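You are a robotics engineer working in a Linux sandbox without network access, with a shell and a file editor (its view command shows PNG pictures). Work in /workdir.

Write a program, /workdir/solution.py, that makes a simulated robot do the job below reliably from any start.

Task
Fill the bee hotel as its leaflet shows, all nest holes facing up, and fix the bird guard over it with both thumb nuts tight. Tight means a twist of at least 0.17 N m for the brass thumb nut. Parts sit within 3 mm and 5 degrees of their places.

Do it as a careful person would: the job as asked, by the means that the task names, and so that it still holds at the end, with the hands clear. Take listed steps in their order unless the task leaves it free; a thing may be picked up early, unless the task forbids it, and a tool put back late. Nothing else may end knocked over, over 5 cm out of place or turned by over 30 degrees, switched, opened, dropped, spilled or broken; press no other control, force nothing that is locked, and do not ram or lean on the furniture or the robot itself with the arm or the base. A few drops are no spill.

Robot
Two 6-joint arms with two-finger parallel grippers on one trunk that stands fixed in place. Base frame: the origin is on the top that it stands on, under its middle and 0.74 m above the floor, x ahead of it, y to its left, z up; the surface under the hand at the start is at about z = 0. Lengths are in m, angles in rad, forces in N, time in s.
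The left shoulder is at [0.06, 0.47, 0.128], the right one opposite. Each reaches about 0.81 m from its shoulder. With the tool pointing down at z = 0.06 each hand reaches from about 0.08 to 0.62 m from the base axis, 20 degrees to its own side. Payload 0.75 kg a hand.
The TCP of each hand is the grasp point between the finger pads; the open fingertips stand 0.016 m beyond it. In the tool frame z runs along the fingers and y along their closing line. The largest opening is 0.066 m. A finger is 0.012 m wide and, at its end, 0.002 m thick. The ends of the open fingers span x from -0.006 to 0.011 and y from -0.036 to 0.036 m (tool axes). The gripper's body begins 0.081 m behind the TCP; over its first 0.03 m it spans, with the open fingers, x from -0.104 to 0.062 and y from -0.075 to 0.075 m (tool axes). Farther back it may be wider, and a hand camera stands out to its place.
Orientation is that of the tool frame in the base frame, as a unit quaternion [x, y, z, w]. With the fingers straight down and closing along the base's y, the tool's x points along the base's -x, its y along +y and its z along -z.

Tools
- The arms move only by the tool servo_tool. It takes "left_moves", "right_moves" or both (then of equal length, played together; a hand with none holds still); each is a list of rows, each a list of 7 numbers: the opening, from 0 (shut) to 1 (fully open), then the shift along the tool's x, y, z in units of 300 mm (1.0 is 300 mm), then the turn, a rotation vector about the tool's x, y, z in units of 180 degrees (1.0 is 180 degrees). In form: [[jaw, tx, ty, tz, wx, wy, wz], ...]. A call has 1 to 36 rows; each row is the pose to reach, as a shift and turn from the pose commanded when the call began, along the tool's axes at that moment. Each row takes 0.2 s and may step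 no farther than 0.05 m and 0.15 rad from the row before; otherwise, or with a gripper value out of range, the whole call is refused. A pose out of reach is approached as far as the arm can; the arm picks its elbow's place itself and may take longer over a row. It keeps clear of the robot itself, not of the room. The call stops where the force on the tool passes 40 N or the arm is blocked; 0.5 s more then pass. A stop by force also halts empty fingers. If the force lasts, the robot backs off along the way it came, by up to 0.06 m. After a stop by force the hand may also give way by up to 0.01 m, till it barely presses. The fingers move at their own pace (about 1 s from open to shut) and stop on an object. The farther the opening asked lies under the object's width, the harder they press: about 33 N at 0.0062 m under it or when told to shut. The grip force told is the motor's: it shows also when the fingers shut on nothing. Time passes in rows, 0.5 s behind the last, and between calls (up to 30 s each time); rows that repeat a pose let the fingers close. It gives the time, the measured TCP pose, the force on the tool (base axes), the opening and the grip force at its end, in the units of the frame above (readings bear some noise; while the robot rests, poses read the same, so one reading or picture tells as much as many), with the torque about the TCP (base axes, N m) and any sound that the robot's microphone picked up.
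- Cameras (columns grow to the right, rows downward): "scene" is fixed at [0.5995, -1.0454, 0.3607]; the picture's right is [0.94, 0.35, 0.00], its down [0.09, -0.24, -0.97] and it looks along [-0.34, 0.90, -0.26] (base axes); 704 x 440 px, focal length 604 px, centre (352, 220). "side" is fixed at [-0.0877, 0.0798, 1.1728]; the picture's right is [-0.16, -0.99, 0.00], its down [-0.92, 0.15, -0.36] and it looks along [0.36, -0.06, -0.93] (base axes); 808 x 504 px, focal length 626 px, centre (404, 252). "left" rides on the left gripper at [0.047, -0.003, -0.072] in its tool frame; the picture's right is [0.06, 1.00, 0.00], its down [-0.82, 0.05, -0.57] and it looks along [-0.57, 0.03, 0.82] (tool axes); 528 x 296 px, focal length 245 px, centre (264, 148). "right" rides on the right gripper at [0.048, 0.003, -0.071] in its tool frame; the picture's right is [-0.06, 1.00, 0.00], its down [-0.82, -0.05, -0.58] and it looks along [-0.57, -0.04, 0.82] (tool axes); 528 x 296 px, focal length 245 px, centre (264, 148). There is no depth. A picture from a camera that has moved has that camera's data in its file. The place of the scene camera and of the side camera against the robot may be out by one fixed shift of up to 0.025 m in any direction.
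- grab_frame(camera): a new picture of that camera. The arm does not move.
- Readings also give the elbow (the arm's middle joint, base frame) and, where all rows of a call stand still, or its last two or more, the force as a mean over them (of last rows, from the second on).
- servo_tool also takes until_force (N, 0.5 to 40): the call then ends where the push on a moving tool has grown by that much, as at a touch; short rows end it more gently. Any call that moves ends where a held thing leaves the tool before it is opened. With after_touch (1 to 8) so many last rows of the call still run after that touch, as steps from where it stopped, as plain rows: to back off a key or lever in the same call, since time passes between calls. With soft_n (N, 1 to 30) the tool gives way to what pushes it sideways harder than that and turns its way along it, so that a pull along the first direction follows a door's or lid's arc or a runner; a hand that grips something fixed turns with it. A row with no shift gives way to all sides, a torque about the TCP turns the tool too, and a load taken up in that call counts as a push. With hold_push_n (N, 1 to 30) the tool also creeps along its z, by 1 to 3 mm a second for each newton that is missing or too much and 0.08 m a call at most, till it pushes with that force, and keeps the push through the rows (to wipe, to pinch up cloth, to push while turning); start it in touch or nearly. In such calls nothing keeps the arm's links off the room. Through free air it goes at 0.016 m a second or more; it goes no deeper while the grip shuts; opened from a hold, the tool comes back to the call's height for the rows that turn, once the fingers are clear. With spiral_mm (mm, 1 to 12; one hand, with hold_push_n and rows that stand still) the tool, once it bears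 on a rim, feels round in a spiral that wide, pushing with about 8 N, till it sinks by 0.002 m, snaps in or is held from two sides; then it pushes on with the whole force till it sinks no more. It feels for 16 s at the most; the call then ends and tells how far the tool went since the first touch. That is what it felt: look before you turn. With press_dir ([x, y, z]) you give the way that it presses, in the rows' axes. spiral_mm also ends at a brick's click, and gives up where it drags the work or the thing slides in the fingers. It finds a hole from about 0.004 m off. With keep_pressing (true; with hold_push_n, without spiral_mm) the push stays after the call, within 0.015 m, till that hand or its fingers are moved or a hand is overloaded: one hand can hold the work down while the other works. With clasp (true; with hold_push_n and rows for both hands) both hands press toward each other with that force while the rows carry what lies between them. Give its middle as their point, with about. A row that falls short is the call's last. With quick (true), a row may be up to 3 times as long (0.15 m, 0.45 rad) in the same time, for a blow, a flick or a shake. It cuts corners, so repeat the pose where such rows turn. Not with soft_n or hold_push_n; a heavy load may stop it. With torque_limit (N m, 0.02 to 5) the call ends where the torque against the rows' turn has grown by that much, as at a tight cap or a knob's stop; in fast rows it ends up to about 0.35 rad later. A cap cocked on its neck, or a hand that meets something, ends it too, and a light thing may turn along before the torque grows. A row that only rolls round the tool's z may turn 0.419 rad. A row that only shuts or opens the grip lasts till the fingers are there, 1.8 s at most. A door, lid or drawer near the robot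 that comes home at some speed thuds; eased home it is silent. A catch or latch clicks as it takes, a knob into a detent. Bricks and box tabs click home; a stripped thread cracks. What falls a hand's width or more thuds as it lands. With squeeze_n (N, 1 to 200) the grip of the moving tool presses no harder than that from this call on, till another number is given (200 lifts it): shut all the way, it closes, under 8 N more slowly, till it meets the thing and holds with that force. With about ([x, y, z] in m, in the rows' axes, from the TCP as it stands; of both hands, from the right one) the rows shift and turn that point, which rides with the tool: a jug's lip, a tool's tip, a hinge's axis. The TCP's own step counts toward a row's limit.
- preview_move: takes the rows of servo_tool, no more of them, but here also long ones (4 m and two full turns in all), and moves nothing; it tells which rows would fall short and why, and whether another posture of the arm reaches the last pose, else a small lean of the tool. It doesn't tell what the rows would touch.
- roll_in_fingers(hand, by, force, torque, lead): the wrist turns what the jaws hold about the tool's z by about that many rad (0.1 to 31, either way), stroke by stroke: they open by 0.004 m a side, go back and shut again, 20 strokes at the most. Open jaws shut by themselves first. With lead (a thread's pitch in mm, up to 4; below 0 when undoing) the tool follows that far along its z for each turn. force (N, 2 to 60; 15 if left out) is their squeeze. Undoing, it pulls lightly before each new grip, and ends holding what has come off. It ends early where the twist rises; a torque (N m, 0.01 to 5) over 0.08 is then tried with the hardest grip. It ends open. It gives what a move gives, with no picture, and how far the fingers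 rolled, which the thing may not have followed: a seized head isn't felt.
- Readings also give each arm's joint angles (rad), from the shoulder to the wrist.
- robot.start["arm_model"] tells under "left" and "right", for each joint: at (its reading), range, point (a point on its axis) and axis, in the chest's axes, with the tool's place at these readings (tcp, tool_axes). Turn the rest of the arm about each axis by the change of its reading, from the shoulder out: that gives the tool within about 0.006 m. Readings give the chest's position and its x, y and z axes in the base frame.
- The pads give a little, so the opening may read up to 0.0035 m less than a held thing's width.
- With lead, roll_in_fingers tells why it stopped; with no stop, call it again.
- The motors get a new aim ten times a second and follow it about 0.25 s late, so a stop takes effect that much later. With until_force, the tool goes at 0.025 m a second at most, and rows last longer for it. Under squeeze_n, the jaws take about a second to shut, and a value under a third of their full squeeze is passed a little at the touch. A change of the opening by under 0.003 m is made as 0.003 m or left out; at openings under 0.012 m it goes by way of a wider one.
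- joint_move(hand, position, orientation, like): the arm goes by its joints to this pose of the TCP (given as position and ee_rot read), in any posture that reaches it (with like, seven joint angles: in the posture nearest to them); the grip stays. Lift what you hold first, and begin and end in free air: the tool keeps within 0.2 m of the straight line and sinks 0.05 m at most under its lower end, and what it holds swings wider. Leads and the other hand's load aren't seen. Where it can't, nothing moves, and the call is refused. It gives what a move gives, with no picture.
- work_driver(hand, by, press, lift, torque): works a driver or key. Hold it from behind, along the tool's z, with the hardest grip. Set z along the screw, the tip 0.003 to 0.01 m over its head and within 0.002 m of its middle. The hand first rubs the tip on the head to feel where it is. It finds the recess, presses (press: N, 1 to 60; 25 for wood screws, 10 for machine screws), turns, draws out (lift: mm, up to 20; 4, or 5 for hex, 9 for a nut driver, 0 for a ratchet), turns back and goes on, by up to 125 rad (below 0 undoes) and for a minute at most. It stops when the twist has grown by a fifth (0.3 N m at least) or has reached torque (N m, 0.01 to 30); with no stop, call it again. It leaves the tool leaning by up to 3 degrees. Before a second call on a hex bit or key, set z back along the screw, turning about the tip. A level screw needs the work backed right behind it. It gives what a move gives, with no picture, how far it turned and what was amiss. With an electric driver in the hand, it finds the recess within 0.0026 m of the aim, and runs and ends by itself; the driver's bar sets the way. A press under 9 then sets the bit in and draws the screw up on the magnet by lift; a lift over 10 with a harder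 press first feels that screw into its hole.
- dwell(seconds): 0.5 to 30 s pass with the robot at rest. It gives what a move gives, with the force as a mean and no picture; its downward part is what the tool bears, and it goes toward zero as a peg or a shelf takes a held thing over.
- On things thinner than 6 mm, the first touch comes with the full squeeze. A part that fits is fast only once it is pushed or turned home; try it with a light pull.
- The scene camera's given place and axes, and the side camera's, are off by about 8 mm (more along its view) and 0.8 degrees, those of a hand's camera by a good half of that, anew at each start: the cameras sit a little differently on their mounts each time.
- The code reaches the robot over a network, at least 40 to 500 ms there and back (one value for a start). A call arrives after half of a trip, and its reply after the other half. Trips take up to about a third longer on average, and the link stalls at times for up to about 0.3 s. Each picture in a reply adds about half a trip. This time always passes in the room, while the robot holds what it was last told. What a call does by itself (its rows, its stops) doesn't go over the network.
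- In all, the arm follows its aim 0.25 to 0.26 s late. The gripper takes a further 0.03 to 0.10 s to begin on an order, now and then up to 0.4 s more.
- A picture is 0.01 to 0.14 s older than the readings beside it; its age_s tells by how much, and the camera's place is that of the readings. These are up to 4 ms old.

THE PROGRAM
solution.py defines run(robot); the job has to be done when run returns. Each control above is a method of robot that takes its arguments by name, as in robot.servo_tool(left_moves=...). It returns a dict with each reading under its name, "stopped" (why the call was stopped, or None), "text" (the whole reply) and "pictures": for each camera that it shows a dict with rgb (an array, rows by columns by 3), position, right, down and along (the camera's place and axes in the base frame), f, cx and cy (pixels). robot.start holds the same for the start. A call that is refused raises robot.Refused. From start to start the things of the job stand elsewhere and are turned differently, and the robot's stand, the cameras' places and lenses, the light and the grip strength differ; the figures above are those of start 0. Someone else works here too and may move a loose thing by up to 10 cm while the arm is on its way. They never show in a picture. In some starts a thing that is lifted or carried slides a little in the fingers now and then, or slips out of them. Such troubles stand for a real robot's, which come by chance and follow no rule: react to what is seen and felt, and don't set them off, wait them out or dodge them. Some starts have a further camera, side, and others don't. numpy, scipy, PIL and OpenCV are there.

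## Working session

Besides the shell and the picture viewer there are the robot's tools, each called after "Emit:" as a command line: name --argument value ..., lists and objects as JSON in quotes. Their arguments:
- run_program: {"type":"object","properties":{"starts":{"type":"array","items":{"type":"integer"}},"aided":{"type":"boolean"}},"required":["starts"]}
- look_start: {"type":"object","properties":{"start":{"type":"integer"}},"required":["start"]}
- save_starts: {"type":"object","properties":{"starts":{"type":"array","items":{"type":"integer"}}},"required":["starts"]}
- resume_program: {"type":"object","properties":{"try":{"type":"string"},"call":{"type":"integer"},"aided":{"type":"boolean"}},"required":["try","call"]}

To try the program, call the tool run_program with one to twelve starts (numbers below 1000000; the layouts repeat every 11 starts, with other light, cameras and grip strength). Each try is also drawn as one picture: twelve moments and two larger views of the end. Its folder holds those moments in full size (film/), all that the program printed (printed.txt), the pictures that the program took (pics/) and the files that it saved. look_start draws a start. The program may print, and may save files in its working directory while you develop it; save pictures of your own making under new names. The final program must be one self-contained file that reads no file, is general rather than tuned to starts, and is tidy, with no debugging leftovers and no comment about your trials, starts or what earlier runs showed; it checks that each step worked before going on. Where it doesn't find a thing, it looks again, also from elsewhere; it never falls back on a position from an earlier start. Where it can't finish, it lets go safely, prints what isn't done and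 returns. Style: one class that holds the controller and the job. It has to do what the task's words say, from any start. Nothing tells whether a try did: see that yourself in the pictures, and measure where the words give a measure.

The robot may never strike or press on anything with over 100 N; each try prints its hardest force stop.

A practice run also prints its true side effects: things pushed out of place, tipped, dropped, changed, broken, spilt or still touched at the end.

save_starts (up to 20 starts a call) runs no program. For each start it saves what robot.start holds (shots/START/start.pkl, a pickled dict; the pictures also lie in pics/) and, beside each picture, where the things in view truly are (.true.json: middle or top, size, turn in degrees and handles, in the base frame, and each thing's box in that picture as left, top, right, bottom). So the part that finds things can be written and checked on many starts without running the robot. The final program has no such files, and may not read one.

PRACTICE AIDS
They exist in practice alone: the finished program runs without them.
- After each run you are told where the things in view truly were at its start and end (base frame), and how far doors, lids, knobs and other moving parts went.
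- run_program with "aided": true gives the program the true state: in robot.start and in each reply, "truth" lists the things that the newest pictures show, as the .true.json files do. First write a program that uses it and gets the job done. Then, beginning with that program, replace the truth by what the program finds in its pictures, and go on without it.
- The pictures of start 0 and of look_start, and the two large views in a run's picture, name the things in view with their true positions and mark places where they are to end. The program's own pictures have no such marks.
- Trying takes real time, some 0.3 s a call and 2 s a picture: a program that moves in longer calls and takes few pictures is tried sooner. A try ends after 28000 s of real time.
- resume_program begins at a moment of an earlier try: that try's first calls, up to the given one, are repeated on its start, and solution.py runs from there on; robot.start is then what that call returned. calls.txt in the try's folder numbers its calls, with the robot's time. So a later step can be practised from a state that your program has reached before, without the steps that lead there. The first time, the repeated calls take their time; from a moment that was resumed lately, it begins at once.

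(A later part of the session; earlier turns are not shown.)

```bash
cd /workdir && cat src/a_geo.py src/b_parts.py
```

```text
from types import SimpleNamespace as Rec

import cv2
import numpy as np
from scipy.optimize import least_squares
from scipy.spatial import cKDTree
from scipy.spatial.transform import Rotation

MM = 1e-3
DEG = np.pi / 180
UP = np.array([0.0, 0.0, 1.0])


# ---------------------------------------------------------------- rigid motions

def rot(vector):
    return cv2.Rodrigues(np.asarray(vector, float))[0]


def turn_of(matrix):
    return Rotation.from_matrix(matrix[:3, :3]).as_rotvec()


def frame(position=(0, 0, 0), axes=None):
    pose = np.eye(4)
    pose[:3, 3] = position
    if axes is not None:
        pose[:3, :3] = axes
    return pose


def flat(x, y, yaw=0.0, z=0.0):
    return frame((x, y, z), rot((0, 0, yaw)))


def inv(pose):
    return frame(-pose[:3, :3].T @ pose[:3, 3], pose[:3, :3].T)


def carry(pose, points):
    return np.asarray(points, float) @ pose[:3, :3].T + pose[:3, 3]


def nudge(step):
    """The pose that a shift and a rotation vector stand for."""
    return frame(step[:3], rot(step[3:]))


def step_of(pose):
    return np.r_[pose[:3, 3], turn_of(pose)]


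def adjoint(pose):
    """Carries a small step from the axes of pose to those of its parent."""
    axes, out = pose[:3, :3], np.zeros((6, 6))
    out[:3, :3] = out[3:, 3:] = axes
    out[:3, 3:] = np.cross(pose[:3, 3], axes.T).T
    return out


def yaw_of(pose):
    return np.arctan2(pose[1, 0], pose[0, 0])


def tilt_of(pose):
    return np.arccos(np.clip(pose[2, 2], -1, 1))


def wrap(angle, period=2 * np.pi):
    return (angle + period / 2) % period - period / 2


def spread(*sigmas):
    """Covariance of a pose from three sigmas in mm and three in degrees."""
    return np.diag((np.array(sigmas, float) * [MM, MM, MM, DEG, DEG, DEG]) ** 2)


# ---------------------------------------------------------------- shapes (drawn in mm)

def shape():
    return Rec(points=np.zeros((0, 3)), tangents=np.zeros((0, 3)), pitch=np.zeros(0),
               planes=np.zeros((0, 10, 4)), opaque=[], hulls=[], rods=[])


def add_samples(model, points, tangents, pitch):
    model.points = np.r_[model.points, points * MM]
    model.tangents = np.r_[model.tangents, tangents]
    model.pitch = np.r_[model.pitch, np.full(len(points), pitch * MM)]


def add_line(model, *corners):
    corners = np.array(corners, float)
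    for a, b in zip(corners, corners[1:]):
        length = np.linalg.norm(b - a)
        count = int(length + 0.37) + 1
        along = np.linspace(0.8, length - 0.8, count)[:, None]
        add_samples(model, a + along * (b - a) / length, np.tile((b - a) / length, (count, 1)), length / count)


def add_outline(model, polygon, z):
    add_line(model, *[(x, y, z) for x, y in list(polygon) + [polygon[0]]])


def add_uprights(model, polygon, z0, z1):
    for x, y in polygon:
        add_line(model, (x, y, z0), (x, y, z1))


def add_ring(model, x, y, z, radius):
    count = int(radius * 8 + 0.37) + 6
    angle = np.arange(count) * 2 * np.pi / count
    cos, sin, zero = np.cos(angle), np.sin(angle), np.zeros(count)
    add_samples(model, np.c_[x + radius * cos, y + radius * sin, z + zero], np.c_[-sin, cos, zero],
                2 * np.pi * radius / count)


def add_prism(model, polygon, z0, z1, opaque=True):
    """A convex solid, which is in the way and as a rule hides what lies behind it."""
    polygon = np.array(polygon, float)
    sides = np.roll(polygon, -1, 0) - polygon
    normals = np.c_[sides[:, 1], -sides[:, 0]] / np.linalg.norm(sides, axis=1)[:, None]
    normals *= np.sign(np.sum(normals * (polygon - polygon.mean(0)), 1))[:, None]
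    planes = np.tile([0, 0, 1.0, z1], (10, 1))
    planes[1] = 0, 0, -1, -z0
    planes[2:2 + len(polygon)] = np.c_[normals, np.zeros(len(polygon)), np.sum(normals * polygon, 1)]
    model.planes = np.r_[model.planes, [planes * [1, 1, 1, MM]]]
    model.opaque.append(opaque)
    model.hulls.append(np.array([(x, y, z) for z in (z0, z1) for x, y in polygon]) * MM)


def add_rod(model, x, y, radius, z0, z1, outline=True):
    add_prism(model, circle(8, radius * 1.03, x, y), z0, z1)
    if outline:
        add_wire(model, (x, y, z0), (x, y, z1), radius)


def add_wire(model, start, end, radius):
    length = np.linalg.norm(np.subtract(end, start))
    along = np.subtract(end, start) / length
    axis = start + np.linspace(1, length - 1, int(length + 0.37))[:, None] * along
    model.rods.append((axis * MM, along, radius * MM))


def circle(count, radius, x=0.0, y=0.0, phase=0.0):
    angles = phase + np.arange(count) * 2 * np.pi / count
    return [(x + radius * np.cos(a), y + radius * np.sin(a)) for a in angles]


def rectangle(x0, x1, y0, y1):
    return [(x0, y0), (x1, y0), (x1, y1), (x0, y1)]


def add_solid(model, polygon, z0, z1, foot=True):
    add_prism(model, polygon, z0, z1)
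    add_outline(model, polygon, z1)
    add_uprights(model, polygon, z0, z1)
    if foot:
        add_outline(model, polygon, z0)


# ---------------------------------------------------------------- pictures

def project(view, points):
    """Pixels of points given in the camera's axes."""
    return points[..., :2] / np.maximum(points[..., 2:], 1e-3) * view.f + view.centre


def sample(image, pixels):
    grid = pixels.reshape(-1, pixels.shape[-2], 2).astype(np.float32)
    values = cv2.remap(image, grid, None, cv2.INTER_LINEAR, borderMode=cv2.BORDER_REPLICATE)
    return values.reshape(pixels.shape[:-1] + image.shape[2:])


def open_view(picture):
    rgb = picture['rgb'].astype(np.float32)
    return Rec(rgb=rgb, f=picture['f'], centre=np.array([picture['cx'], picture['cy']]) - 0.5,
               size=np.array(rgb.shape[1::-1]), smooth=cv2.GaussianBlur(rgb, (0, 0), 0.6),
               told=frame(picture['position'], Rotation.from_matrix(
                   np.c_[picture['right'], picture['down'], picture['along']]).as_matrix()),
               free=np.ones(rgb.shape[:2], np.float32), fields={})


def hidden(model, pose, points, margin):
    """Which points (camera axes) lie behind the solids of a model grown by margin."""
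    if not len(points):
        return np.zeros(0, bool)
    back = inv(pose)
    eye = back[:3, 3]
    rays = carry(back, points) - eye
    planes = model.planes[model.opaque]
    normals = planes[..., :3]
    room = (planes[..., 3] + margin - normals @ eye)[..., None]
    rate = normals @ rays.T
    rate[np.abs(rate) < 1e-9] = 1e-9
    cross = room / rate
    enter = np.where(rate < 0, cross, 0).max(1)
    leave = np.where(rate > 0, cross, 1).min(1)
    return (enter < leave).any(0)


def contour(model, pose):
    """A model's edge samples together with the outlines of its rods as the camera sees them."""
    points, tangents, pitch = [model.points], [model.tangents], [model.pitch]
    eye = inv(pose)[:3, 3]
    for axis, along, radius in model.rods:
        toward = eye - axis[0] - along * ((eye - axis[0]) @ along)
        distance = max(np.linalg.norm(toward), radius)
        toward, cos = toward / distance, radius / distance
        sideways = np.cross(along, toward) * np.sqrt(1 - cos ** 2)
        points += [axis + radius * (toward * cos + sideways), axis + radius * (toward * cos - sideways)]
        tangents.append(np.tile(along, (2 * len(axis), 1)))
        pitch.append(np.full(2 * len(axis), MM))
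    return np.concatenate(points), np.concatenate(tangents), np.concatenate(pitch)


def seen_edges(view, model, pose, others=(), spacing=3.0, apart=2.0):
    """Evenly spaced samples of the edges of a model that the camera can see."""
    points, tangents, pitch = contour(model, pose)
    local = carry(pose, points)
    pixels = project(view, local)
    run = project(view, local + tangents @ pose[:3, :3].T * pitch[:, None]) - pixels
    length = np.linalg.norm(run, axis=1)
    inside = (local[:, 2] > 0.02) & (pixels > 2).all(1) & (pixels < view.size - 3).all(1)
    inside &= length > 0.15 * pitch * view.f / np.maximum(local[:, 2], 0.02)
    keep = np.flatnonzero(np.diff(np.floor(np.cumsum(length * inside) / spacing), prepend=0) > 0)
    keep = keep[view.free[pixels[keep, 1].round().astype(int), pixels[keep, 0].round().astype(int)] > 0.5]
    keep = keep[~hidden(model, pose, local[keep], -0.25 * MM)]
    for other, other_pose in others:
        keep = keep[~hidden(other, other_pose, local[keep], 0.7 * MM)]
    normals = run[keep, ::-1] * [1, -1] / length[keep, None]
    if apart and len(keep):
        a, b = cKDTree(pixels[keep]).query_pairs(apart + 1, output_type='ndarray').T
        across = np.abs(np.sum((pixels[keep[a]] - pixels[keep[b]]) * normals[a], 1))
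        twin = (np.abs(np.sum(normals[a] * normals[b], 1)) > 0.97) & (across > 0.5) & (across < apart)
        lone = np.setdiff1d(np.arange(len(keep)), np.r_[a[twin], b[twin]])
        keep, normals = keep[lone], normals[lone]
    return Rec(index=keep, points=points[keep], pixels=pixels[keep], normals=normals)


def pixel_rates(view, pose, points):
    """How the pixels of a model's points move with a small step of its pose (n, 2, 6)."""
    local = carry(pose, points)
    lens = np.zeros((len(points), 2, 3))
    lens[:, 0, 0] = lens[:, 1, 1] = view.f / local[:, 2]
    lens[:, :, 2] = -view.f * local[:, :2] / local[:, 2:] ** 2
    shift = lens @ pose[:3, :3]
    return np.concatenate([shift, np.cross(points[:, None, :], shift)], 2)


def edge_offsets(view, edges, reach):
    """For each sample, the way along its normal to the likeliest edge, and that edge's strength."""
    offsets = np.arange(-reach - 1, reach + 1.01, 0.5)
    line = edges.pixels[:, None] + offsets[None, :, None] * edges.normals[:, None]
    side = (edges.normals[:, ::-1] * [1, -1])[:, None]
    profile = (2 * sample(view.smooth, line) + sample(view.smooth, line + side)
               + sample(view.smooth, line - side)) / 4
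    slope = np.linalg.norm(profile[:, 2:] - profile[:, :-2], axis=2) * (sample(view.free, line)[:, 1:-1] > 0.5)
    before, at, after = slope[:, :-2], slope[:, 1:-1], slope[:, 2:]
    offsets = offsets[2:-2]
    merit = (at >= before) * (at > after) * (before > 0) * (after > 0) * at / (at + 25)
    best = np.argmax(merit * np.exp(-0.5 * (offsets / (0.7 * reach)) ** 2), 1)
    pick = np.arange(len(best)), best
    fine = 0.25 * (after[pick] - before[pick]) / np.maximum(2 * at[pick] - before[pick] - after[pick], 1e-6)
    return offsets[best] + np.clip(fine, -0.25, 0.25), at[pick] * (merit[pick] > 0)


def edge_field(view, blur):
    """Edge direction (doubled angle) times a saturating strength, blurred."""
    if blur not in view.fields:
        if blur:
            view.fields[blur] = cv2.GaussianBlur(edge_field(view, 0), (0, 0), blur)
        else:
            gx = cv2.Sobel(view.smooth, cv2.CV_32F, 1, 0) / 8
            gy = cv2.Sobel(view.smooth, cv2.CV_32F, 0, 1) / 8
            xx, yy, xy = (gx * gx).sum(2), (gy * gy).sum(2), (gx * gy).sum(2)
            view.fields[0] = np.dstack([xx - yy, 2 * xy]) * (view.free / (xx + yy + 9 ** 2))[..., None]
    return view.fields[blur]


def search_pose(view, model, pose, cov, others, rng, count=1500):
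    """Anneals a cloud of poses drawn from cov onto the picture's edges."""
    edges = seen_edges(view, model, pose, others, apart=0)
    if len(edges.index) < 8:
        return pose
    some = rng.permutation(len(edges.index))[:220]
    pixels, normals = edges.pixels[some], edges.normals[some]
    root = np.linalg.cholesky(cov + 1e-14 * np.eye(6))
    rates = pixel_rates(view, pose, edges.points[some]) @ root
    doubled = np.c_[normals[:, 0] ** 2 - normals[:, 1] ** 2, 2 * normals[:, 0] * normals[:, 1]]
    power = np.einsum('nij,nik->jk', rates, rates) / len(some)
    cloud = rng.normal(size=(count, 6)) * 1.3
    cloud[0] = 0
    wide = np.sqrt(np.trace(power))
    for blur in [b for b in (6, 4, 3, 2, 1.5) if b < wide / 1.5] + [1, 1]:
        moved = pixels + (cloud @ rates.reshape(-1, 6).T).reshape(len(cloud), -1, 2)
        score = np.einsum('kni,ni->k', sample(edge_field(view, blur), moved), doubled) / len(some)
        score = score / max(score.max(), 1e-6) - 0.006 * (cloud ** 2).sum(1)
        elite = cloud[np.argsort(-score)[:count // 25]]
        jitter = np.linalg.cholesky(np.linalg.inv(power / (0.4 * blur) ** 2 + 3 * np.eye(6)))
        cloud = np.r_[elite, np.repeat(elite, 16, 0) + rng.normal(size=(16 * len(elite), 6)) @ jitter.T]
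    return pose @ nudge(root @ cloud[0])


def edge_terms(view, model, pose, others, reach, apart=2.0):
    """For each edge sample: its offset in pixels, its strength, its weight, and how it moves with the pose."""
    edges = seen_edges(view, model, pose, others, apart=apart)
    if len(edges.index) < 6:
        return np.zeros((0, 9))
    offsets, strength = edge_offsets(view, edges, reach)
    trust = strength ** 2 / (strength ** 2 + 12 ** 2) * min(1.0, 60 / len(offsets)) ** 0.5 / 0.6 ** 2
    return np.c_[offsets, strength, trust, np.einsum('ni,nij->nj', edges.normals, pixel_rates(view, pose, edges.points))]


def refine(terms_at, pose, prior, cov, reaches):
    """Robust least squares on edge terms. Gives the pose, what the pictures tell of it, and the share matched."""
    stiffness = np.linalg.inv(cov)
    for reach in reaches:
        terms = terms_at(pose, reach)
        if not len(terms):
            return Rec(pose=pose, info=np.zeros((6, 6)), match=0.0, count=0, miss=0.0)
        (offsets, strength, trust), rates = terms[:, :3].T, terms[:, 3:]
        drift, step = step_of(inv(prior) @ pose), np.zeros(6)
        for width in (0.8 * reach, 0.5 * reach, 0.35 * reach, 0.3 * reach):
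            weight = trust / (1 + ((offsets - rates @ step) / width) ** 2) ** 2
            info = (rates.T * weight) @ rates
            step = np.linalg.solve(info + stiffness, rates.T @ (weight * offsets) - stiffness @ drift)
        match = np.mean((np.abs(offsets - rates @ step) < 0.8) * np.clip(strength / 8, 0, 1))
        pose = pose @ nudge(step)
    drift = step_of(inv(prior) @ pose)
    return Rec(pose=pose, info=info, match=match, count=len(terms), miss=np.sqrt(drift @ stiffness @ drift))


def refine_pose(view, model, pose, prior, cov, others=(), reaches=(3, 2, 1.5, 1.5)):
    return refine(lambda pose, reach: edge_terms(view, model, pose, others, reach), pose, prior, cov, reaches)


def evidence(fit):
    return fit.count * (fit.match - 0.55)


def fit_pose(view, model, prior, cov, others=(), tries=2):
    """The pose of a model in the camera's axes, from a prior and its covariance in the model's axes."""
    rng = np.random.default_rng(0)
    starts = [prior] + [search_pose(view, model, prior, cov, others, rng) for _ in range(tries)]
    fits = [refine_pose(view, model, start, prior, cov, others, (4, 3, 2, 1.5, 1.5)) for start in starts]
    most = max(fit.count for fit in fits)
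    return max(fits, key=lambda fit: fit.match * (fit.count / max(most, 1)) ** 0.5 - 0.002 * fit.miss ** 2)


# ---------------------------------------------------------------- the things of the job (mm)

RIM, FLOOR, POST, STUD, POST_X, BAR = 72.0, 12.0, 116.0, 137.0, 103.0, 7.0
CLAMP, THREAD = 122.0, 127.7  # a nut's height when it is tight, and where its thread takes
CELL_X, CELL_Y, GROOVE_X, HOLE_XY = 64.0, 32.0, 32.0, 12.5


def case_shape():
    model = shape()
    near, far = GROOVE_X - 7.5, GROOVE_X + 7.5
    quarter = [(near, 57), (near, 62.5), (far, 62.5), (far, 57), (89, 57), (89, 7.5), (94.5, 7.5)]
    half = quarter + [(x, -y) for x, y in quarter[::-1]]
    inner = half + [(-x, y) for x, y in half[::-1]]
    wide, deep = 111.4, 75.4
    add_outline(model, inner, RIM)
    add_outline(model, rectangle(-wide, wide, -deep, deep), RIM)
    add_uprights(model, inner, FLOOR, RIM)
    add_uprights(model, [(-wide, -deep), (wide, -deep)], 0, RIM)
    add_outline(model, rectangle(-89, 89, -57, 57), FLOOR)
    add_line(model, (-wide, deep, 0), (-wide, -deep, 0), (wide, -deep, 0), (wide, deep, 0))
    add_prism(model, [(-wide, -deep), (wide, -deep), (wide, deep), (0, 140), (-wide, deep)], 0, FLOOR)
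    for s in (-1, 1):
        add_prism(model, rectangle(-wide, wide, s * 62.5, s * deep), 0, RIM)
        add_prism(model, rectangle(s * 94.5, s * wide, -deep, deep), 0, RIM)
        add_prism(model, rectangle(-near, near, s * 57, s * deep), 0, RIM)
        for t in (-1, 1):
            add_prism(model, rectangle(t * far, t * wide, s * 57, s * deep), 0, RIM)
            add_prism(model, rectangle(t * 89, t * wide, s * 7.5, s * deep), 0, RIM)
        roof = [(0, 140), (s * 128, 65.4), (s * 134, 75.7), (0, 153)]
        add_prism(model, roof, 0, 94.7)
        add_line(model, *[(x, y, 94.7) for x, y in roof])
        add_uprights(model, roof[1:3], 0, 94.7)
        add_rod(model, s * POST_X, 0, 6, RIM, POST)
        add_ring(model, s * POST_X, 0, POST, 6)
        add_rod(model, s * POST_X, 0, 2.95, POST, STUD)
    return model


def long_shape():
    """Its two notches open upward and have chamfered mouths."""
    model = shape()
    board = rectangle(-93.5, 93.5, -7, 7)
    add_prism(model, board, 0, 30)
    add_outline(model, board, 0)
    add_uprights(model, board, 0, 60)
    steps = [-93.5, -GROOVE_X - 7.5, -GROOVE_X + 7.5, GROOVE_X - 7.5, GROOVE_X + 7.5, 93.5]
    for i in (0, 2, 4):
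        top = rectangle(steps[i] + 1.5 * (i > 0), steps[i + 1] - 1.5 * (i < 4), -7, 7)
        add_prism(model, rectangle(steps[i], steps[i + 1], -7, 7), 30, 58)
        add_prism(model, top, 30, 60)
        add_outline(model, top, 60)
    for i in (1, 3):
        notch = rectangle(steps[i], steps[i + 1], -7, 7)
        add_outline(model, notch, 30)
        add_uprights(model, notch, 30, 58)
    for x in steps[1:5]:
        add_line(model, (x, -7, 58), (x, 7, 58))
    return model


def short_shape():
    model = shape()
    add_solid(model, rectangle(-61.5, 61.5, -7, 7), 30, 60, foot=False)
    add_outline(model, rectangle(-7.5, 7.5, -7, 7), 30)
    for s in (-1, 1):
        leg = rectangle(s * 7.5, s * 61.5, -7, 7)
        add_prism(model, leg, 0, 60)
        add_outline(model, leg, 0)
        add_uprights(model, leg, 0, 30)
    return model


def loft_shape():
    """The origin lies under the knob."""
    model = shape()
    add_solid(model, [(-100.5, -22), (100.5, -22), (100.5, -18.5), (0, 39.4), (-100.5, -18.5)], 0, 54.8)
    add_rod(model, 0, 0, 7.8, 55, 82)
    add_ring(model, 0, 0, 80, 8)
    for s in (-1, 1):
        add_outline(model, rectangle(s * 27.3, s * 33, -16.8, 10.7), 55)
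        add_outline(model, rectangle(s * 52.4, s * 58.1, -16.8, -3.8), 55)
    return model


def guard_shape():
    model = shape()
    add_solid(model, rectangle(-114, 114, -11, 11), 0, BAR)
    add_solid(model, rectangle(-70.5, 70.5, -7.8, 7.8), BAR, 20, foot=False)
    add_prism(model, rectangle(-91.5, 91.5, -59.5, 59.5), 0.2, 5, opaque=False)
    for s in (-1, 1):
        add_ring(model, s * POST_X, 0, BAR, 3.05)
        add_wire(model, (-87, s * 57.9, 3.9), (87, s * 57.9, 3.9), 1.4)
        add_wire(model, (s * 90, -55, 3.9), (s * 90, 55, 3.9), 1.4)
        add_wire(model, (-88, s * 33.8, 3.9), (88, s * 33.8, 3.9), 0.55)
    for x in np.arange(-3, 4) * 22.55:
        add_wire(model, (x, -56, 3.9), (x, 56, 3.9), 0.55)
    return model


def block_shape(height, places, radius):
    model = shape()
    add_solid(model, rectangle(-24, 24, -24, 24), 0, height)
    for x in places:
        for y in places:
            add_ring(model, x, y, height, radius)
    return model


def log_shape():
    model = shape()
    add_rod(model, 0, 0, 24, 0, 80)
    add_ring(model, 0, 0, 0, 24)
    add_ring(model, 0, 0, 80, 24)
    for x, y in [(0, 0)] + circle(6, 13.5):
        add_ring(model, x, y, 80, 2.9)
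    return model


def bundle_shape(rings, radius, bore):
    model = shape()
    for x, y in [(0, 0)] + [place for ring in rings for place in circle(*ring)]:
        add_ring(model, x, y, 80.5, bore)
    for x, y in circle(*rings[-1]):
        add_rod(model, x, y, radius, 0, 80)
        add_ring(model, x, y, 0, radius)
    add_rod(model, 0, 0, rings[-1][1], 0, 80, outline=False)
    return model


def round_shape(radius, bore, bottom, top):
    model = shape()
    add_rod(model, 0, 0, radius, bottom, top)
    for z in (bottom, top):
        add_ring(model, 0, 0, z, radius)
    add_ring(model, 0, 0, top, bore)
    return model


def nut_shape():
    model = round_shape(12.7, 2.9, 4, 14)
    add_rod(model, 0, 0, 6.3, 0, 4, outline=False)
    add_ring(model, 0, 0, 0, 6.3)
    add_ring(model, 0, 0, 0, 2.9)
    return model


def rack_shape():
    model = shape()
    add_solid(model, rectangle(-85.6, 85.6, -18.3, 18.3), 0, 22.7)
    return model


def finger_shape(gap):
    """The edges of the fingers that the hand's camera sees against the room, in the tool's axes."""
    model = shape()
    half = gap / MM / 2
    for s in (-1, 1):
        add_line(model, (14.25, s * (half + 13.9), -12), (8.56, s * (half + 1.86), 16))
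        add_line(model, (8.56, s * half, 16), (-1.33, s * half, 16.1), (-15.5, s * (half + 3.86), -24))
    return model


def finger_hulls(gap):
    half = gap / MM / 2
    blade = [(x, y, 16) for x in (-1.3, 8.6) for y in (0, 1.9)] + [(x, y, -42) for x in (-22, 20.4) for y in (5, 27)]
    root = [(x, y, z) for x, z in ((26.4, -42), (23, -38), (-9, -38), (-9, -60), (21, -60)) for y in (2, 45)]
    return [(np.array(hull) + [0, half, 0]) * [MM, s * MM, MM] for s in (-1, 1) for hull in (blade, root)]


def leaflet_shape(slope=60 * DEG):
    """A wedge whose z runs along the front edge, y up and x away from the reader."""
    model = shape()
    x, y = 297 * np.cos(slope), 297 * np.sin(slope)
    add_prism(model, [(0, 0), (x, 0), (x, y)], -210, 210)
    add_line(model, (0, 0.6, -210), (0, 0.6, 210), (x, y + 0.6, 210), (x, y + 0.6, -210), (0, 0.6, -210))
    for z in (-210, 210):
        add_line(model, (0, 0.6, z), (40, 0.6, z))
    return model


def fixtures_shape(arms):
    """The table, the arms' feet and the mast."""
    model = shape()
    add_prism(model, rectangle(-2000, 2000, -2000, 2000), -100, 0)
    for radius, height in ((56, 25), (42, 90), (30, 700)):
        add_rod(model, 0, 0, radius, 0, height)
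    for arm in arms:
        add_rod(model, *arm.shoulder[:2] / MM, 105, 0, 25)
        add_rod(model, *arm.shoulder[:2] / MM, 85, 0, 170)
    return model


def define(model, level, folds, count=1, rest=np.eye(4)):
    """A kind of thing. It is sought by its edges at the height level, and looks the same folds times in a turn."""
    corners = np.concatenate(model.hulls)
    points = np.r_[model.points[::6], corners]
    return Rec(middle=(corners.min(0) + corners.max(0)) / 2, model=model, level=level * MM, folds=folds, count=count, rest=rest, height=corners[:, 2].max(),
               radius=np.linalg.norm(corners[:, :2], axis=1).max(), balls=np.c_[points, np.zeros(len(points))])


def part(model, level, folds, width, holds, foot, slack, count=1, facings=2, entry=RIM, drop=0, squeeze=200, pad=(2.5, 0, 9),
         leans=(0, 10, 20, 28, 35, 42, 50, -10, -20)):
    """A kind of part. It is gripped across width at one of the points holds, the first being the best.
    Its foot meets the mouth of its seat at the height entry, with slack to each side, and it may slide the last drop."""
    kind = define(model, level, folds, count)
    vars(kind).update(width=width * MM, holds=np.array(holds) * MM, foot=np.c_[foot, np.zeros(len(foot))] * MM,
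                      slack=slack * MM, facings=facings, entry=entry * MM, drop=drop * MM, squeeze=squeeze,
                      pad=np.array(pad) * MM, leans=np.array(leans) * DEG)
    kind.rests = [nudge(np.r_[0, 0, 0, turn]) for turn in np.array([(0, 0, 0), (90, 0, 0), (-90, 0, 0), (180, 0, 0)]) * DEG]
    return kind


def filling(model, height, folds, width):
    square = folds == 4
    return part(model, height, folds, width, [(0, 0, height - 15)], rectangle(-24, 24, -24, 24) if square else [(0, 0)],
                1, facings=4 if square else 24, drop=9)


KINDS = {
    'case': define(case_shape(), RIM, 1),
    'leaflet': define(leaflet_shape(), 0.6, 1, rest=frame(axes=rot((np.pi / 2, 0, 0)))),
    'rack': define(rack_shape(), 22.7, 2),
    'long divider': part(long_shape(), 60, 2, 14, [(0, 0, 38), (0, 0, 48)], rectangle(-93.5, 93.5, -7, 7), 0.5),
    'short divider': part(short_shape(), 60, 2, 14, [(x, 0, z) for z in (38, 48) for x in (-22, 22)],
                          rectangle(-61.5, 61.5, -7, 7), 0.5, count=2),
    'loft': part(loft_shape(), 55, 1, 16, [(0, 0, 66)], [(-100, -22), (100, -22), (0, 39)], 1.2, facings=24, entry=94.7),
    'guard': part(guard_shape(), BAR, 2, 16, [(0, 0, 16)], [(-POST_X, 0), (POST_X, 0)], 0.7, entry=STUD),
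    'tube holder': filling(block_shape(76, (-HOLE_XY, HOLE_XY), 6.2), 76, 4, 48),
    'oak block': filling(block_shape(80, (-15, 0, 15), 3.4), 80, 4, 48),
    'blue block': filling(block_shape(80, (-16.5, -5.5, 5.5, 16.5), 1.7), 80, 4, 48),
    'birch log': filling(log_shape(), 80, 6, 48),
    'bamboo bundle': filling(bundle_shape([(6, 15.6)], 7.8, 4.87), 80, 6, 47),
    'reed bundle': filling(bundle_shape([(6, 9.4), (12, 18.7)], 4.8, 2.78), 80, 6, 47),
    'tube': part(round_shape(6, 4, 0, 84), 84, 24, 12, [(0, 0, 70)], [(0, 0)], 0.5, count=4, facings=24, entry=FLOOR + 76,
                 drop=5, squeeze=8),
    'nut': part(nut_shape(), 14, 24, 25, [(0, 0, 9)], [(0, 0)], 0.6, count=2, facings=24, entry=STUD, pad=(2.5, 0, 10.5))}
CASE = KINDS['case'].model


def make_thing(name, pose):
    """A thing that sits in another has that for its host, and its seat in the host's axes."""
    return Rec(name=name, kind=KINDS[name], model=KINDS[name].model, pose=pose, host=None, seat=None, origin=None,
               done=False, lost=False, tried=[])


def seat(x, y, yaw=0.0, z=FLOOR):
    return flat(x * MM, y * MM, yaw * DEG, z * MM)


# What the leaflet shows, in its order: each part with its seat in the case, whose roof lies toward +y.
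FILLING = [
    ('long divider', seat(0, 0)), ('short divider', seat(-GROOVE_X, 0, 90)), ('short divider', seat(GROOVE_X, 0, 90)),
    ('loft', seat(0, 98.7)),
    ('bamboo bundle', seat(-CELL_X, CELL_Y)), ('blue block', seat(0, CELL_Y)), ('reed bundle', seat(CELL_X, CELL_Y)),
    ('oak block', seat(-CELL_X, -CELL_Y)), ('tube holder', seat(0, -CELL_Y)), ('birch log', seat(CELL_X, -CELL_Y))]
```

```bash
cd /workdir && cat src/c_arm.py
```

```text
# ---------------------------------------------------------------- the arms

LINK_TO_TOOL = np.array([[0.0, 0, 1], [0, 1, 0], [-1, 0, 0]])
REAL_JOINTS = [0, 1, 3, 4, 5, 6]
ROW_UNITS = np.array([0.3, 0.3, 0.3, np.pi, np.pi, np.pi])
FULL_GAP = 0.066


def tool_reading(reply, side):
    return frame(reply[side + '_position'], Rotation.from_quat(reply[side + '_ee_rot']).as_matrix())


def make_arm(side, start):
    """An arm's geometry and state. Its joints are heading, shoulder, elbow, roll, pitch and spin."""
    model = start['arm_model'][side]
    points = np.array(model['point'])[REAL_JOINTS]
    upper = points[2] - points[1]
    mirror = np.sign(model['axis'][0][2])
    arm = Rec(side=side, mirror=mirror, signs=np.array([mirror, 1, 1, mirror, 1, mirror]),
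              shoulder=points[1] + start['chest position'], limits=np.array(model['range'])[REAL_JOINTS],
              upper=np.linalg.norm(upper), fore=np.linalg.norm(points[4] - points[2]),
              hand=np.linalg.norm(np.array(model['tcp']) - points[4]),
              bend=np.arctan2(upper[2], np.hypot(*upper[:2])) + model['at'][1],
              offsets=np.zeros(6), foot=np.eye(4), drag=np.zeros(6), trim=np.zeros(6), anchored=False, jaw=1.0, gap=FULL_GAP, held=None, hold=None)
    arm.read = np.array(model['at'])[REAL_JOINTS] * arm.signs
    arm.goal = arm.read
    arm.aim = forward(arm, arm.read)
    arm.told_camera = inv(tool_reading(start, side)) @ open_view(start['pictures'][side]).told
    arm.camera = arm.told_camera
    return arm


def links(arm, joints):
    """The elbow, the wrist, the forearm's direction and the tool's pose."""
    heading, shoulder, elbow, roll, pitch, spin = joints
    turn = rot((0, 0, heading))
    fore = turn @ rot((0, shoulder + elbow - np.pi / 2, 0))
    hand = fore @ rot((roll, 0, 0)) @ rot((0, pitch, 0)) @ rot((spin, 0, 0))
    knee = arm.shoulder + turn @ rot((0, shoulder - arm.bend, 0))[:, 0] * arm.upper
    wrist = knee + fore[:, 0] * arm.fore
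    return knee, wrist, fore[:, 0], frame(wrist + hand[:, 0] * arm.hand, hand @ LINK_TO_TOOL)


def forward(arm, joints):
    return links(arm, joints)[3]


def stretch(arm, pose):
    """The wrist's distance from the shoulder as a share of the straight arm."""
    wrist = pose[:3, 3] - pose[:3, 2] * arm.hand
    return np.linalg.norm(wrist - carry(arm.foot, arm.shoulder)) / (arm.upper + arm.fore)


def inverse(arm, pose):
    """The joints, elbow up, that come nearest to a pose of the tool."""
    wrist = pose[:3, 3] - pose[:3, 2] * arm.hand - arm.shoulder
    span = min(np.linalg.norm(wrist), arm.upper + arm.fore - 1e-6)
    slope = np.arctan2(wrist[2], np.hypot(*wrist[:2]))
    excess = (arm.upper ** 2 - arm.fore ** 2) / span
    rise = slope + np.arccos(np.clip((span + excess) / (2 * arm.upper), -1, 1))
    fall = slope - np.arccos(np.clip((span - excess) / (2 * arm.fore), -1, 1))
    heading, shoulder = np.arctan2(wrist[1], wrist[0]), arm.bend - rise
    hand = (rot((0, 0, heading)) @ rot((0, -fall, 0))).T @ pose[:3, :3] @ LINK_TO_TOOL.T
    return np.array([heading, shoulder, np.pi / 2 - fall - shoulder, np.arctan2(hand[1, 0], -hand[2, 0]),
                     np.arccos(np.clip(hand[0, 0], -1, 1)), np.arctan2(hand[0, 1], hand[0, 2])])


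def tool_at(arm, joints):
    """Where the tool truly is at these true joint angles."""
    return arm.foot @ forward(arm, joints)


def joints_for(arm, pose):
    return inverse(arm, inv(arm.foot) @ pose)


def reachable(arm, pose, most=0.985):
    if stretch(arm, pose) > most:
        return False
    joints = joints_for(arm, pose)
    read = joints - arm.offsets
    return (read > arm.limits[:, 0] + 0.05).all() and (read < arm.limits[:, 1] - 0.05).all() and joints[4] > 0.3


def lag(arm, joints, drag):
    """How far the command must lead the joints, by their weight and by friction on the side given by drag."""
    knee, wrist, along, tool = links(arm, joints)
    across = np.array([-np.sin(joints[0]), np.cos(joints[0]), 0])
    masses = [((arm.shoulder + knee) / 2, 7.8), (knee + 0.2 * along, 7.8), (wrist + 0.07 * tool[:3, 2], 8.8)]
    moment = np.cross(masses[2][0] - wrist, -UP * masses[2][1])
    load = sum(across @ np.cross(point - arm.shoulder, -UP * weight) for point, weight in masses)
    sag = [0, -2.7 * load, -6, -25 * moment @ along, -30 * moment @ rot(along * joints[3]) @ across, 0]
    return (np.array(sag) + drag * [3.5, 4 + 2.2 * abs(load), 8, 3, 6, 6.5]) * 1e-3


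def pointing_down(position, facing, lean=0.0):
    """A pose of the tool whose camera looks toward the bearing facing, the fingers leaning that way by lean."""
    return frame(position, rot((0, 0, facing)) @ rot((0, -lean, 0)) @ np.diag([-1.0, 1, -1]))


def polar(arm, inward, radius, height, spin=0.0, lean=0.0):
    """A pose of the tool by its bearing from the shoulder, counted toward the other arm."""
    heading = inward * arm.mirror
    position = np.r_[arm.shoulder[:2] + radius * np.array([np.cos(heading), np.sin(heading)]), height]
    return pointing_down(position, heading, lean) @ flat(0, 0, spin * arm.mirror)


def joint_line(arm, start, end, pace=1.0):
    """Joints from start to end in steps that each fit one row."""
    poses = [forward(arm, start + (end - start) * share) for share in np.linspace(0, 1, 7)]
    steps = np.array([step_of(inv(a) @ b) for a, b in zip(poses, poses[1:])])
    need = max(np.linalg.norm(steps[:, :3], axis=1).max() / 0.04, np.linalg.norm(steps[:, 3:], axis=1).max() / 0.125)
    count = int(6 * need / pace) + 1
    return [start + (end - start) * (i + 1) / count for i in range(count)]


def eased(start, path, rest=0):
    """The path with its last step drawn out, so that the arm doesn't run on."""
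    before = path[-2] if len(path) > 1 else start
    return path[:-1] + [before + (path[-1] - before) * share for share in [0.6, 0.9] + [1.0] * (1 + rest)]


# ---------------------------------------------------------------- clearances

def solids(things):
    """The faces of all convex pieces of these things, in the room's axes."""
    planes = [np.zeros((0, 10, 4))]
    for thing in things:
        normals = thing.model.planes[..., :3] @ thing.pose[:3, :3].T
        planes.append(np.dstack([normals, thing.model.planes[..., 3] + normals @ thing.pose[:3, 3]]))
    return np.concatenate(planes)


def clearance(planes, balls):
    """The least room between the solids and some balls (centre and radius)."""
    middle = balls[:, :3].mean(0)
    extent = (np.linalg.norm(balls[:, :3] - middle, axis=1) + balls[:, 3]).max()
    planes = planes[(planes[..., :3] @ middle - planes[..., 3]).max(1) < extent + 0.03]
    if not len(planes):
        return 0.03
    return min(0.03, ((planes[..., :3] @ balls[:, :3].T - planes[..., 3:]).max(1) - balls[:, 3]).min())


def box_balls(low, high, radius):
    ticks = [np.linspace(a + 0.7 * radius, b - 0.7 * radius, int((b - a) / (1.3 * radius)) + 1) for a, b in zip(low, high)]
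    centres = np.stack(np.meshgrid(*ticks), -1).reshape(-1, 3)
    return np.c_[centres, np.full(len(centres), radius)]


def finger_balls():
    """One shut finger, in mm."""
    balls = [box_balls((-9, 2, -81), (26, 45, -38), 10)]
    for back in (0.6, 3, 6, 10, 14, 18, 23, 28, 34, 40, 47):
        for x in np.linspace(-1.3 - 0.355 * back, 8.6 + 0.2 * back, int(3 + back / 10)):
            balls.append([(x, y, 16 - back, 0.6) for y in (0.6 + 0.096 * back, 1.3 + 0.43 * back)])
    return np.concatenate(balls)


FINGER = finger_balls() * MM
PALM = np.concatenate([box_balls((-30, -75, -108), (30, 75, -81), 14), box_balls((28, -14, -95), (62, 14, -66), 10),
                       box_balls((-104, -25, -150), (-25, 25, -95), 16), box_balls((-38, -38, -230), (38, 38, -105), 24)]) * MM


def hand_balls(gap):
    finger = FINGER + [0, gap / 2, 0, 0]
    return np.concatenate([finger, finger * [1, -1, 1, 1], PALM])


def moved(pose, balls):
    return np.c_[carry(pose, balls[:, :3]), balls[:, 3]]


def lifted(pose, height):
    return frame(UP * height) @ pose


def within_reach(arm, pose, pivot, most=0.985):
    """The pose, leaning outward about a point of the tool no more than it takes to reach it; None if that won't do."""
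    point = carry(pose, pivot)
    axis = np.cross(point - arm.shoulder, UP)
    for angle in np.arange(0, 45, 1.5) * DEG:
        leaning = frame(point, rot(axis / np.linalg.norm(axis) * angle)) @ frame(-point) @ pose
        if reachable(arm, leaning, most):
            return leaning
    return None


def column(arm, pose, rise, pivot):
    """Joint angles from a pose of the tool straight up by rise; None if they are out of reach."""
    poses = [within_reach(arm, lifted(pose, z), pivot) for z in np.linspace(0, rise, int(rise / 0.022) + 2)[1:]]
    return None if any(each is None for each in poses) else [joints_for(arm, each) for each in poses]


def route(arm, start, end, planes, gap, load=None):
    """A path in joint angles between two poses of the tool, up, across and down, that touches nothing.
    Where the straight way across is barred, it swerves away from the mast."""
    hand = hand_balls(gap)
    whole = hand if load is None else np.r_[hand, load]
    pivot = np.zeros(3) if load is None else load[:, :3].mean(0) * 1.5

    def clear(path, balls, margin):
        return all(clearance(planes, moved(tool_at(arm, joints), balls)) > margin for joints in path)

    def legs(stops, pace):
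        return [joints for a, b in zip(stops, stops[1:]) for joints in joint_line(arm, a, b, pace)]

    for swerve, margin in ((0, 0.012), (0.4, 0.006)):
        for height in (0.165, 0.135, 0.112, 0.2, 0.24)[:2 if swerve else None]:
            rises = [max(height - moved(pose, whole)[:, 2].min(), 1e-4) for pose in (start, end)]
            up, down = column(arm, start, rises[0], pivot), column(arm, end, rises[1], pivot)
            if up is None or down is None:
                continue
            aside = [top - np.eye(6)[0] * arm.mirror * swerve for top in (up[-1], down[-1]) if swerve]
            stops = [up[-1]] + aside + [down[-1]]
            if clear(down + up, hand, 0.001) and clear(legs(stops, 0.5), whole, margin):
                return up + legs(stops, 1.0) + down[-2::-1] + [joints_for(arm, end)]
    return None


# ---------------------------------------------------------------- choosing a grip

OPEN_BY, LET_GO_BY = 0.012, 0.006
NUT_PAD = np.array([0, 0, 10 * MM])


def strain(arm, pose, rise):
    """How awkward it is to work at a pose of the tool and up to rise above it."""
    top = lifted(pose, rise)
    if not reachable(arm, top) or not reachable(arm, pose):
        return np.inf
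    joints = joints_for(arm, pose)
    excess = np.array([(stretch(arm, top) - 0.88) / 0.1, (joints[2] - 2.5) / 0.2, (abs(joints[5]) - 2.2) / 0.8])
    return np.sum(np.maximum(excess, 0) ** 2)


def room_for(planes, pose, gap, rises):
    hand = hand_balls(gap)
    return min(clearance(planes, moved(lifted(pose, rise), hand)) for rise in rises)


def wariness(arm, thing, grip):
    """What speaks against a grip for being like those that have been tried in vain."""
    return sum(2 * np.exp(-(np.linalg.norm(turn_of(inv(pose) @ thing.pose @ grip)) / 0.5) ** 2)
               for side, pose in thing.tried if side == arm.side)


def grips_on(arm, thing, leans):
    """The grips that an arm can reach, each with the tool's pose in the thing's axes."""
    found = []
    for point in thing.kind.holds:
        for facing in np.arange(thing.kind.facings) * 2 * np.pi / thing.kind.facings:
            for lean in leans:
                grip = pointing_down(point, facing, lean) @ frame(-thing.kind.pad)
                cost = 0.5 * strain(arm, thing.pose @ grip, 0.03) + (lean / (28 * DEG)) ** 2
                if cost < np.inf:
                    cost += (point[2] - thing.kind.holds[0, 2]) / 0.01 + wariness(arm, thing, grip)
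                    found.append(Rec(pose=grip, cost=cost, room=None))
    return found


def plan_move(arm, thing, goals, rise, planes, leans=None):
    """The best way for an arm to take a thing and set it down at one of the goals, coming from rise above."""
    options = []
    for grip in grips_on(arm, thing, thing.kind.leans if leans is None else leans):
        spin = joints_for(arm, thing.pose @ grip.pose)[5]
        for goal in goals:
            cost = grip.cost + strain(arm, goal @ grip.pose, rise)
            if cost < np.inf:
                options.append((cost + 0.1 * abs(joints_for(arm, goal @ grip.pose)[5] - spin), grip, goal))
    best, width = None, thing.kind.width
    for cost, grip, goal in sorted(options, key=lambda option: option[0]):
        if best and cost > best.cost:
            break
        if grip.room is None:
            grip.room = room_for(planes, thing.pose @ grip.pose, width + OPEN_BY, (0.0005, 0.012, 0.03))
        room = room_for(planes, lifted(goal @ grip.pose, thing.kind.drop), width + LET_GO_BY, (0.001, 0.015, 0.03)) if grip.room > 0 else 0
        cost += sum(max(1 - each / 0.008, 0) for each in (grip.room, room))
        if room > 0 and (not best or cost < best.cost) and route(
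                arm, thing.pose @ grip.pose, lifted(goal @ grip.pose, rise), planes, width, moved(inv(grip.pose), thing.kind.balls)):
            best = Rec(arm=arm, thing=thing, grip=grip.pose, goal=goal, cost=cost)
    return best


def turned_ways(pose, folds):
    return [pose @ flat(0, 0, 2 * np.pi * i / folds) for i in range(folds)]


def cheapest(plans):
    return min((plan for plan in plans if plan), key=lambda plan: plan.cost, default=None)


def free_spots(arms, kind, planes):
    """Places on the table with room for a kind of thing and for a hand, those that both arms reach easily first."""
    ring = np.array([(x, y, z, 0.02) for z in (0.0215, 0.06) for share in (0, 0.5, 1)
                     for x, y in circle(16, share * (kind.radius + 0.012))])
    spots, raised = [], planes[planes[:, 0, 3] != 0]
    for x in np.arange(0.1, 0.62, 0.025):
        for y in np.arange(-0.5, 0.51, 0.025):
            room = clearance(raised, ring + [x, y, 0, 0])
            if room > 0:
                away = [np.hypot(x - arm.shoulder[0], y - arm.shoulder[1]) for arm in arms]
                spots.append((max(max(away), 0.5) - 2 * room, x, y))
    apart = []
    for _, x, y in sorted(spots):
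        if all(np.hypot(x - a, y - b) > 0.06 for a, b in apart):
            apart.append((x, y))
    return apart


def plan_stage(arms, thing, goals, rise, planes):
    """A move to a free place on the table from which the thing goes on to one of the goals more easily."""
    kind, plans = thing.kind, []
    for x, y in free_spots(arms, kind, planes)[:12]:
        for yaw in np.linspace(0, 2 * np.pi / kind.folds, max(1, 8 // kind.folds) if kind.facings < 24 else 1, endpoint=False):
            staged = make_thing(thing.name, flat(x, y, yaw))
            onward = cheapest(plan_move(arm, staged, goals, rise, planes) for arm in arms)
            ways = turned_ways(staged.pose, 12 if kind.facings == 24 else kind.folds)
            plan = onward and cheapest(plan_move(arm, thing, ways, 0.03, planes) for arm in arms)
            if plan:
                plan.cost = 0.5 * plan.cost + onward.cost
                plans.append(plan)
        if len(plans) > 3:
            break
    return cheapest(plans)


def turning_pose(arm, nut):
    """The pose, as upright as the arm's reach allows, in which the fingers turn a nut; None if it is too far."""
    point = carry(nut.pose, UP * 10.5 * MM)
    pose = pointing_down(point + UP * 0.025, np.arctan2(*(point - arm.shoulder)[1::-1])) @ frame(-NUT_PAD)
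    pose = within_reach(arm, pose, NUT_PAD, 0.98)
    return None if pose is None else lifted(pose, -0.025)


def lookouts(arm, point, distance, spin=0.0, facings=np.arange(0, 360, 20) * DEG, slant=0.0):
    """Poses from which the hand's camera sees a point past the fingers, with their costs, the easiest first."""
    found = []
    for facing in facings:
        for lean in np.array([0, 12, 24, 36, 48, -12, -24]) * DEG:
            pose = pointing_down(point, facing, lean) @ frame((0.26 * distance - 0.047, 0, 0.072 - 0.97 * distance))
            pose = lifted(pose, max(0.16 - pose[2, 3], 0))
            cost = strain(arm, pose, 0.01)
            if cost < np.inf:
                cost += ((lean - slant) / (20 * DEG)) ** 2
                found.append((cost + (0 if spin is None else 0.5 * abs(joints_for(arm, pose)[5] - spin)), arm, pose))
    return sorted(found, key=lambda each: each[0])
```

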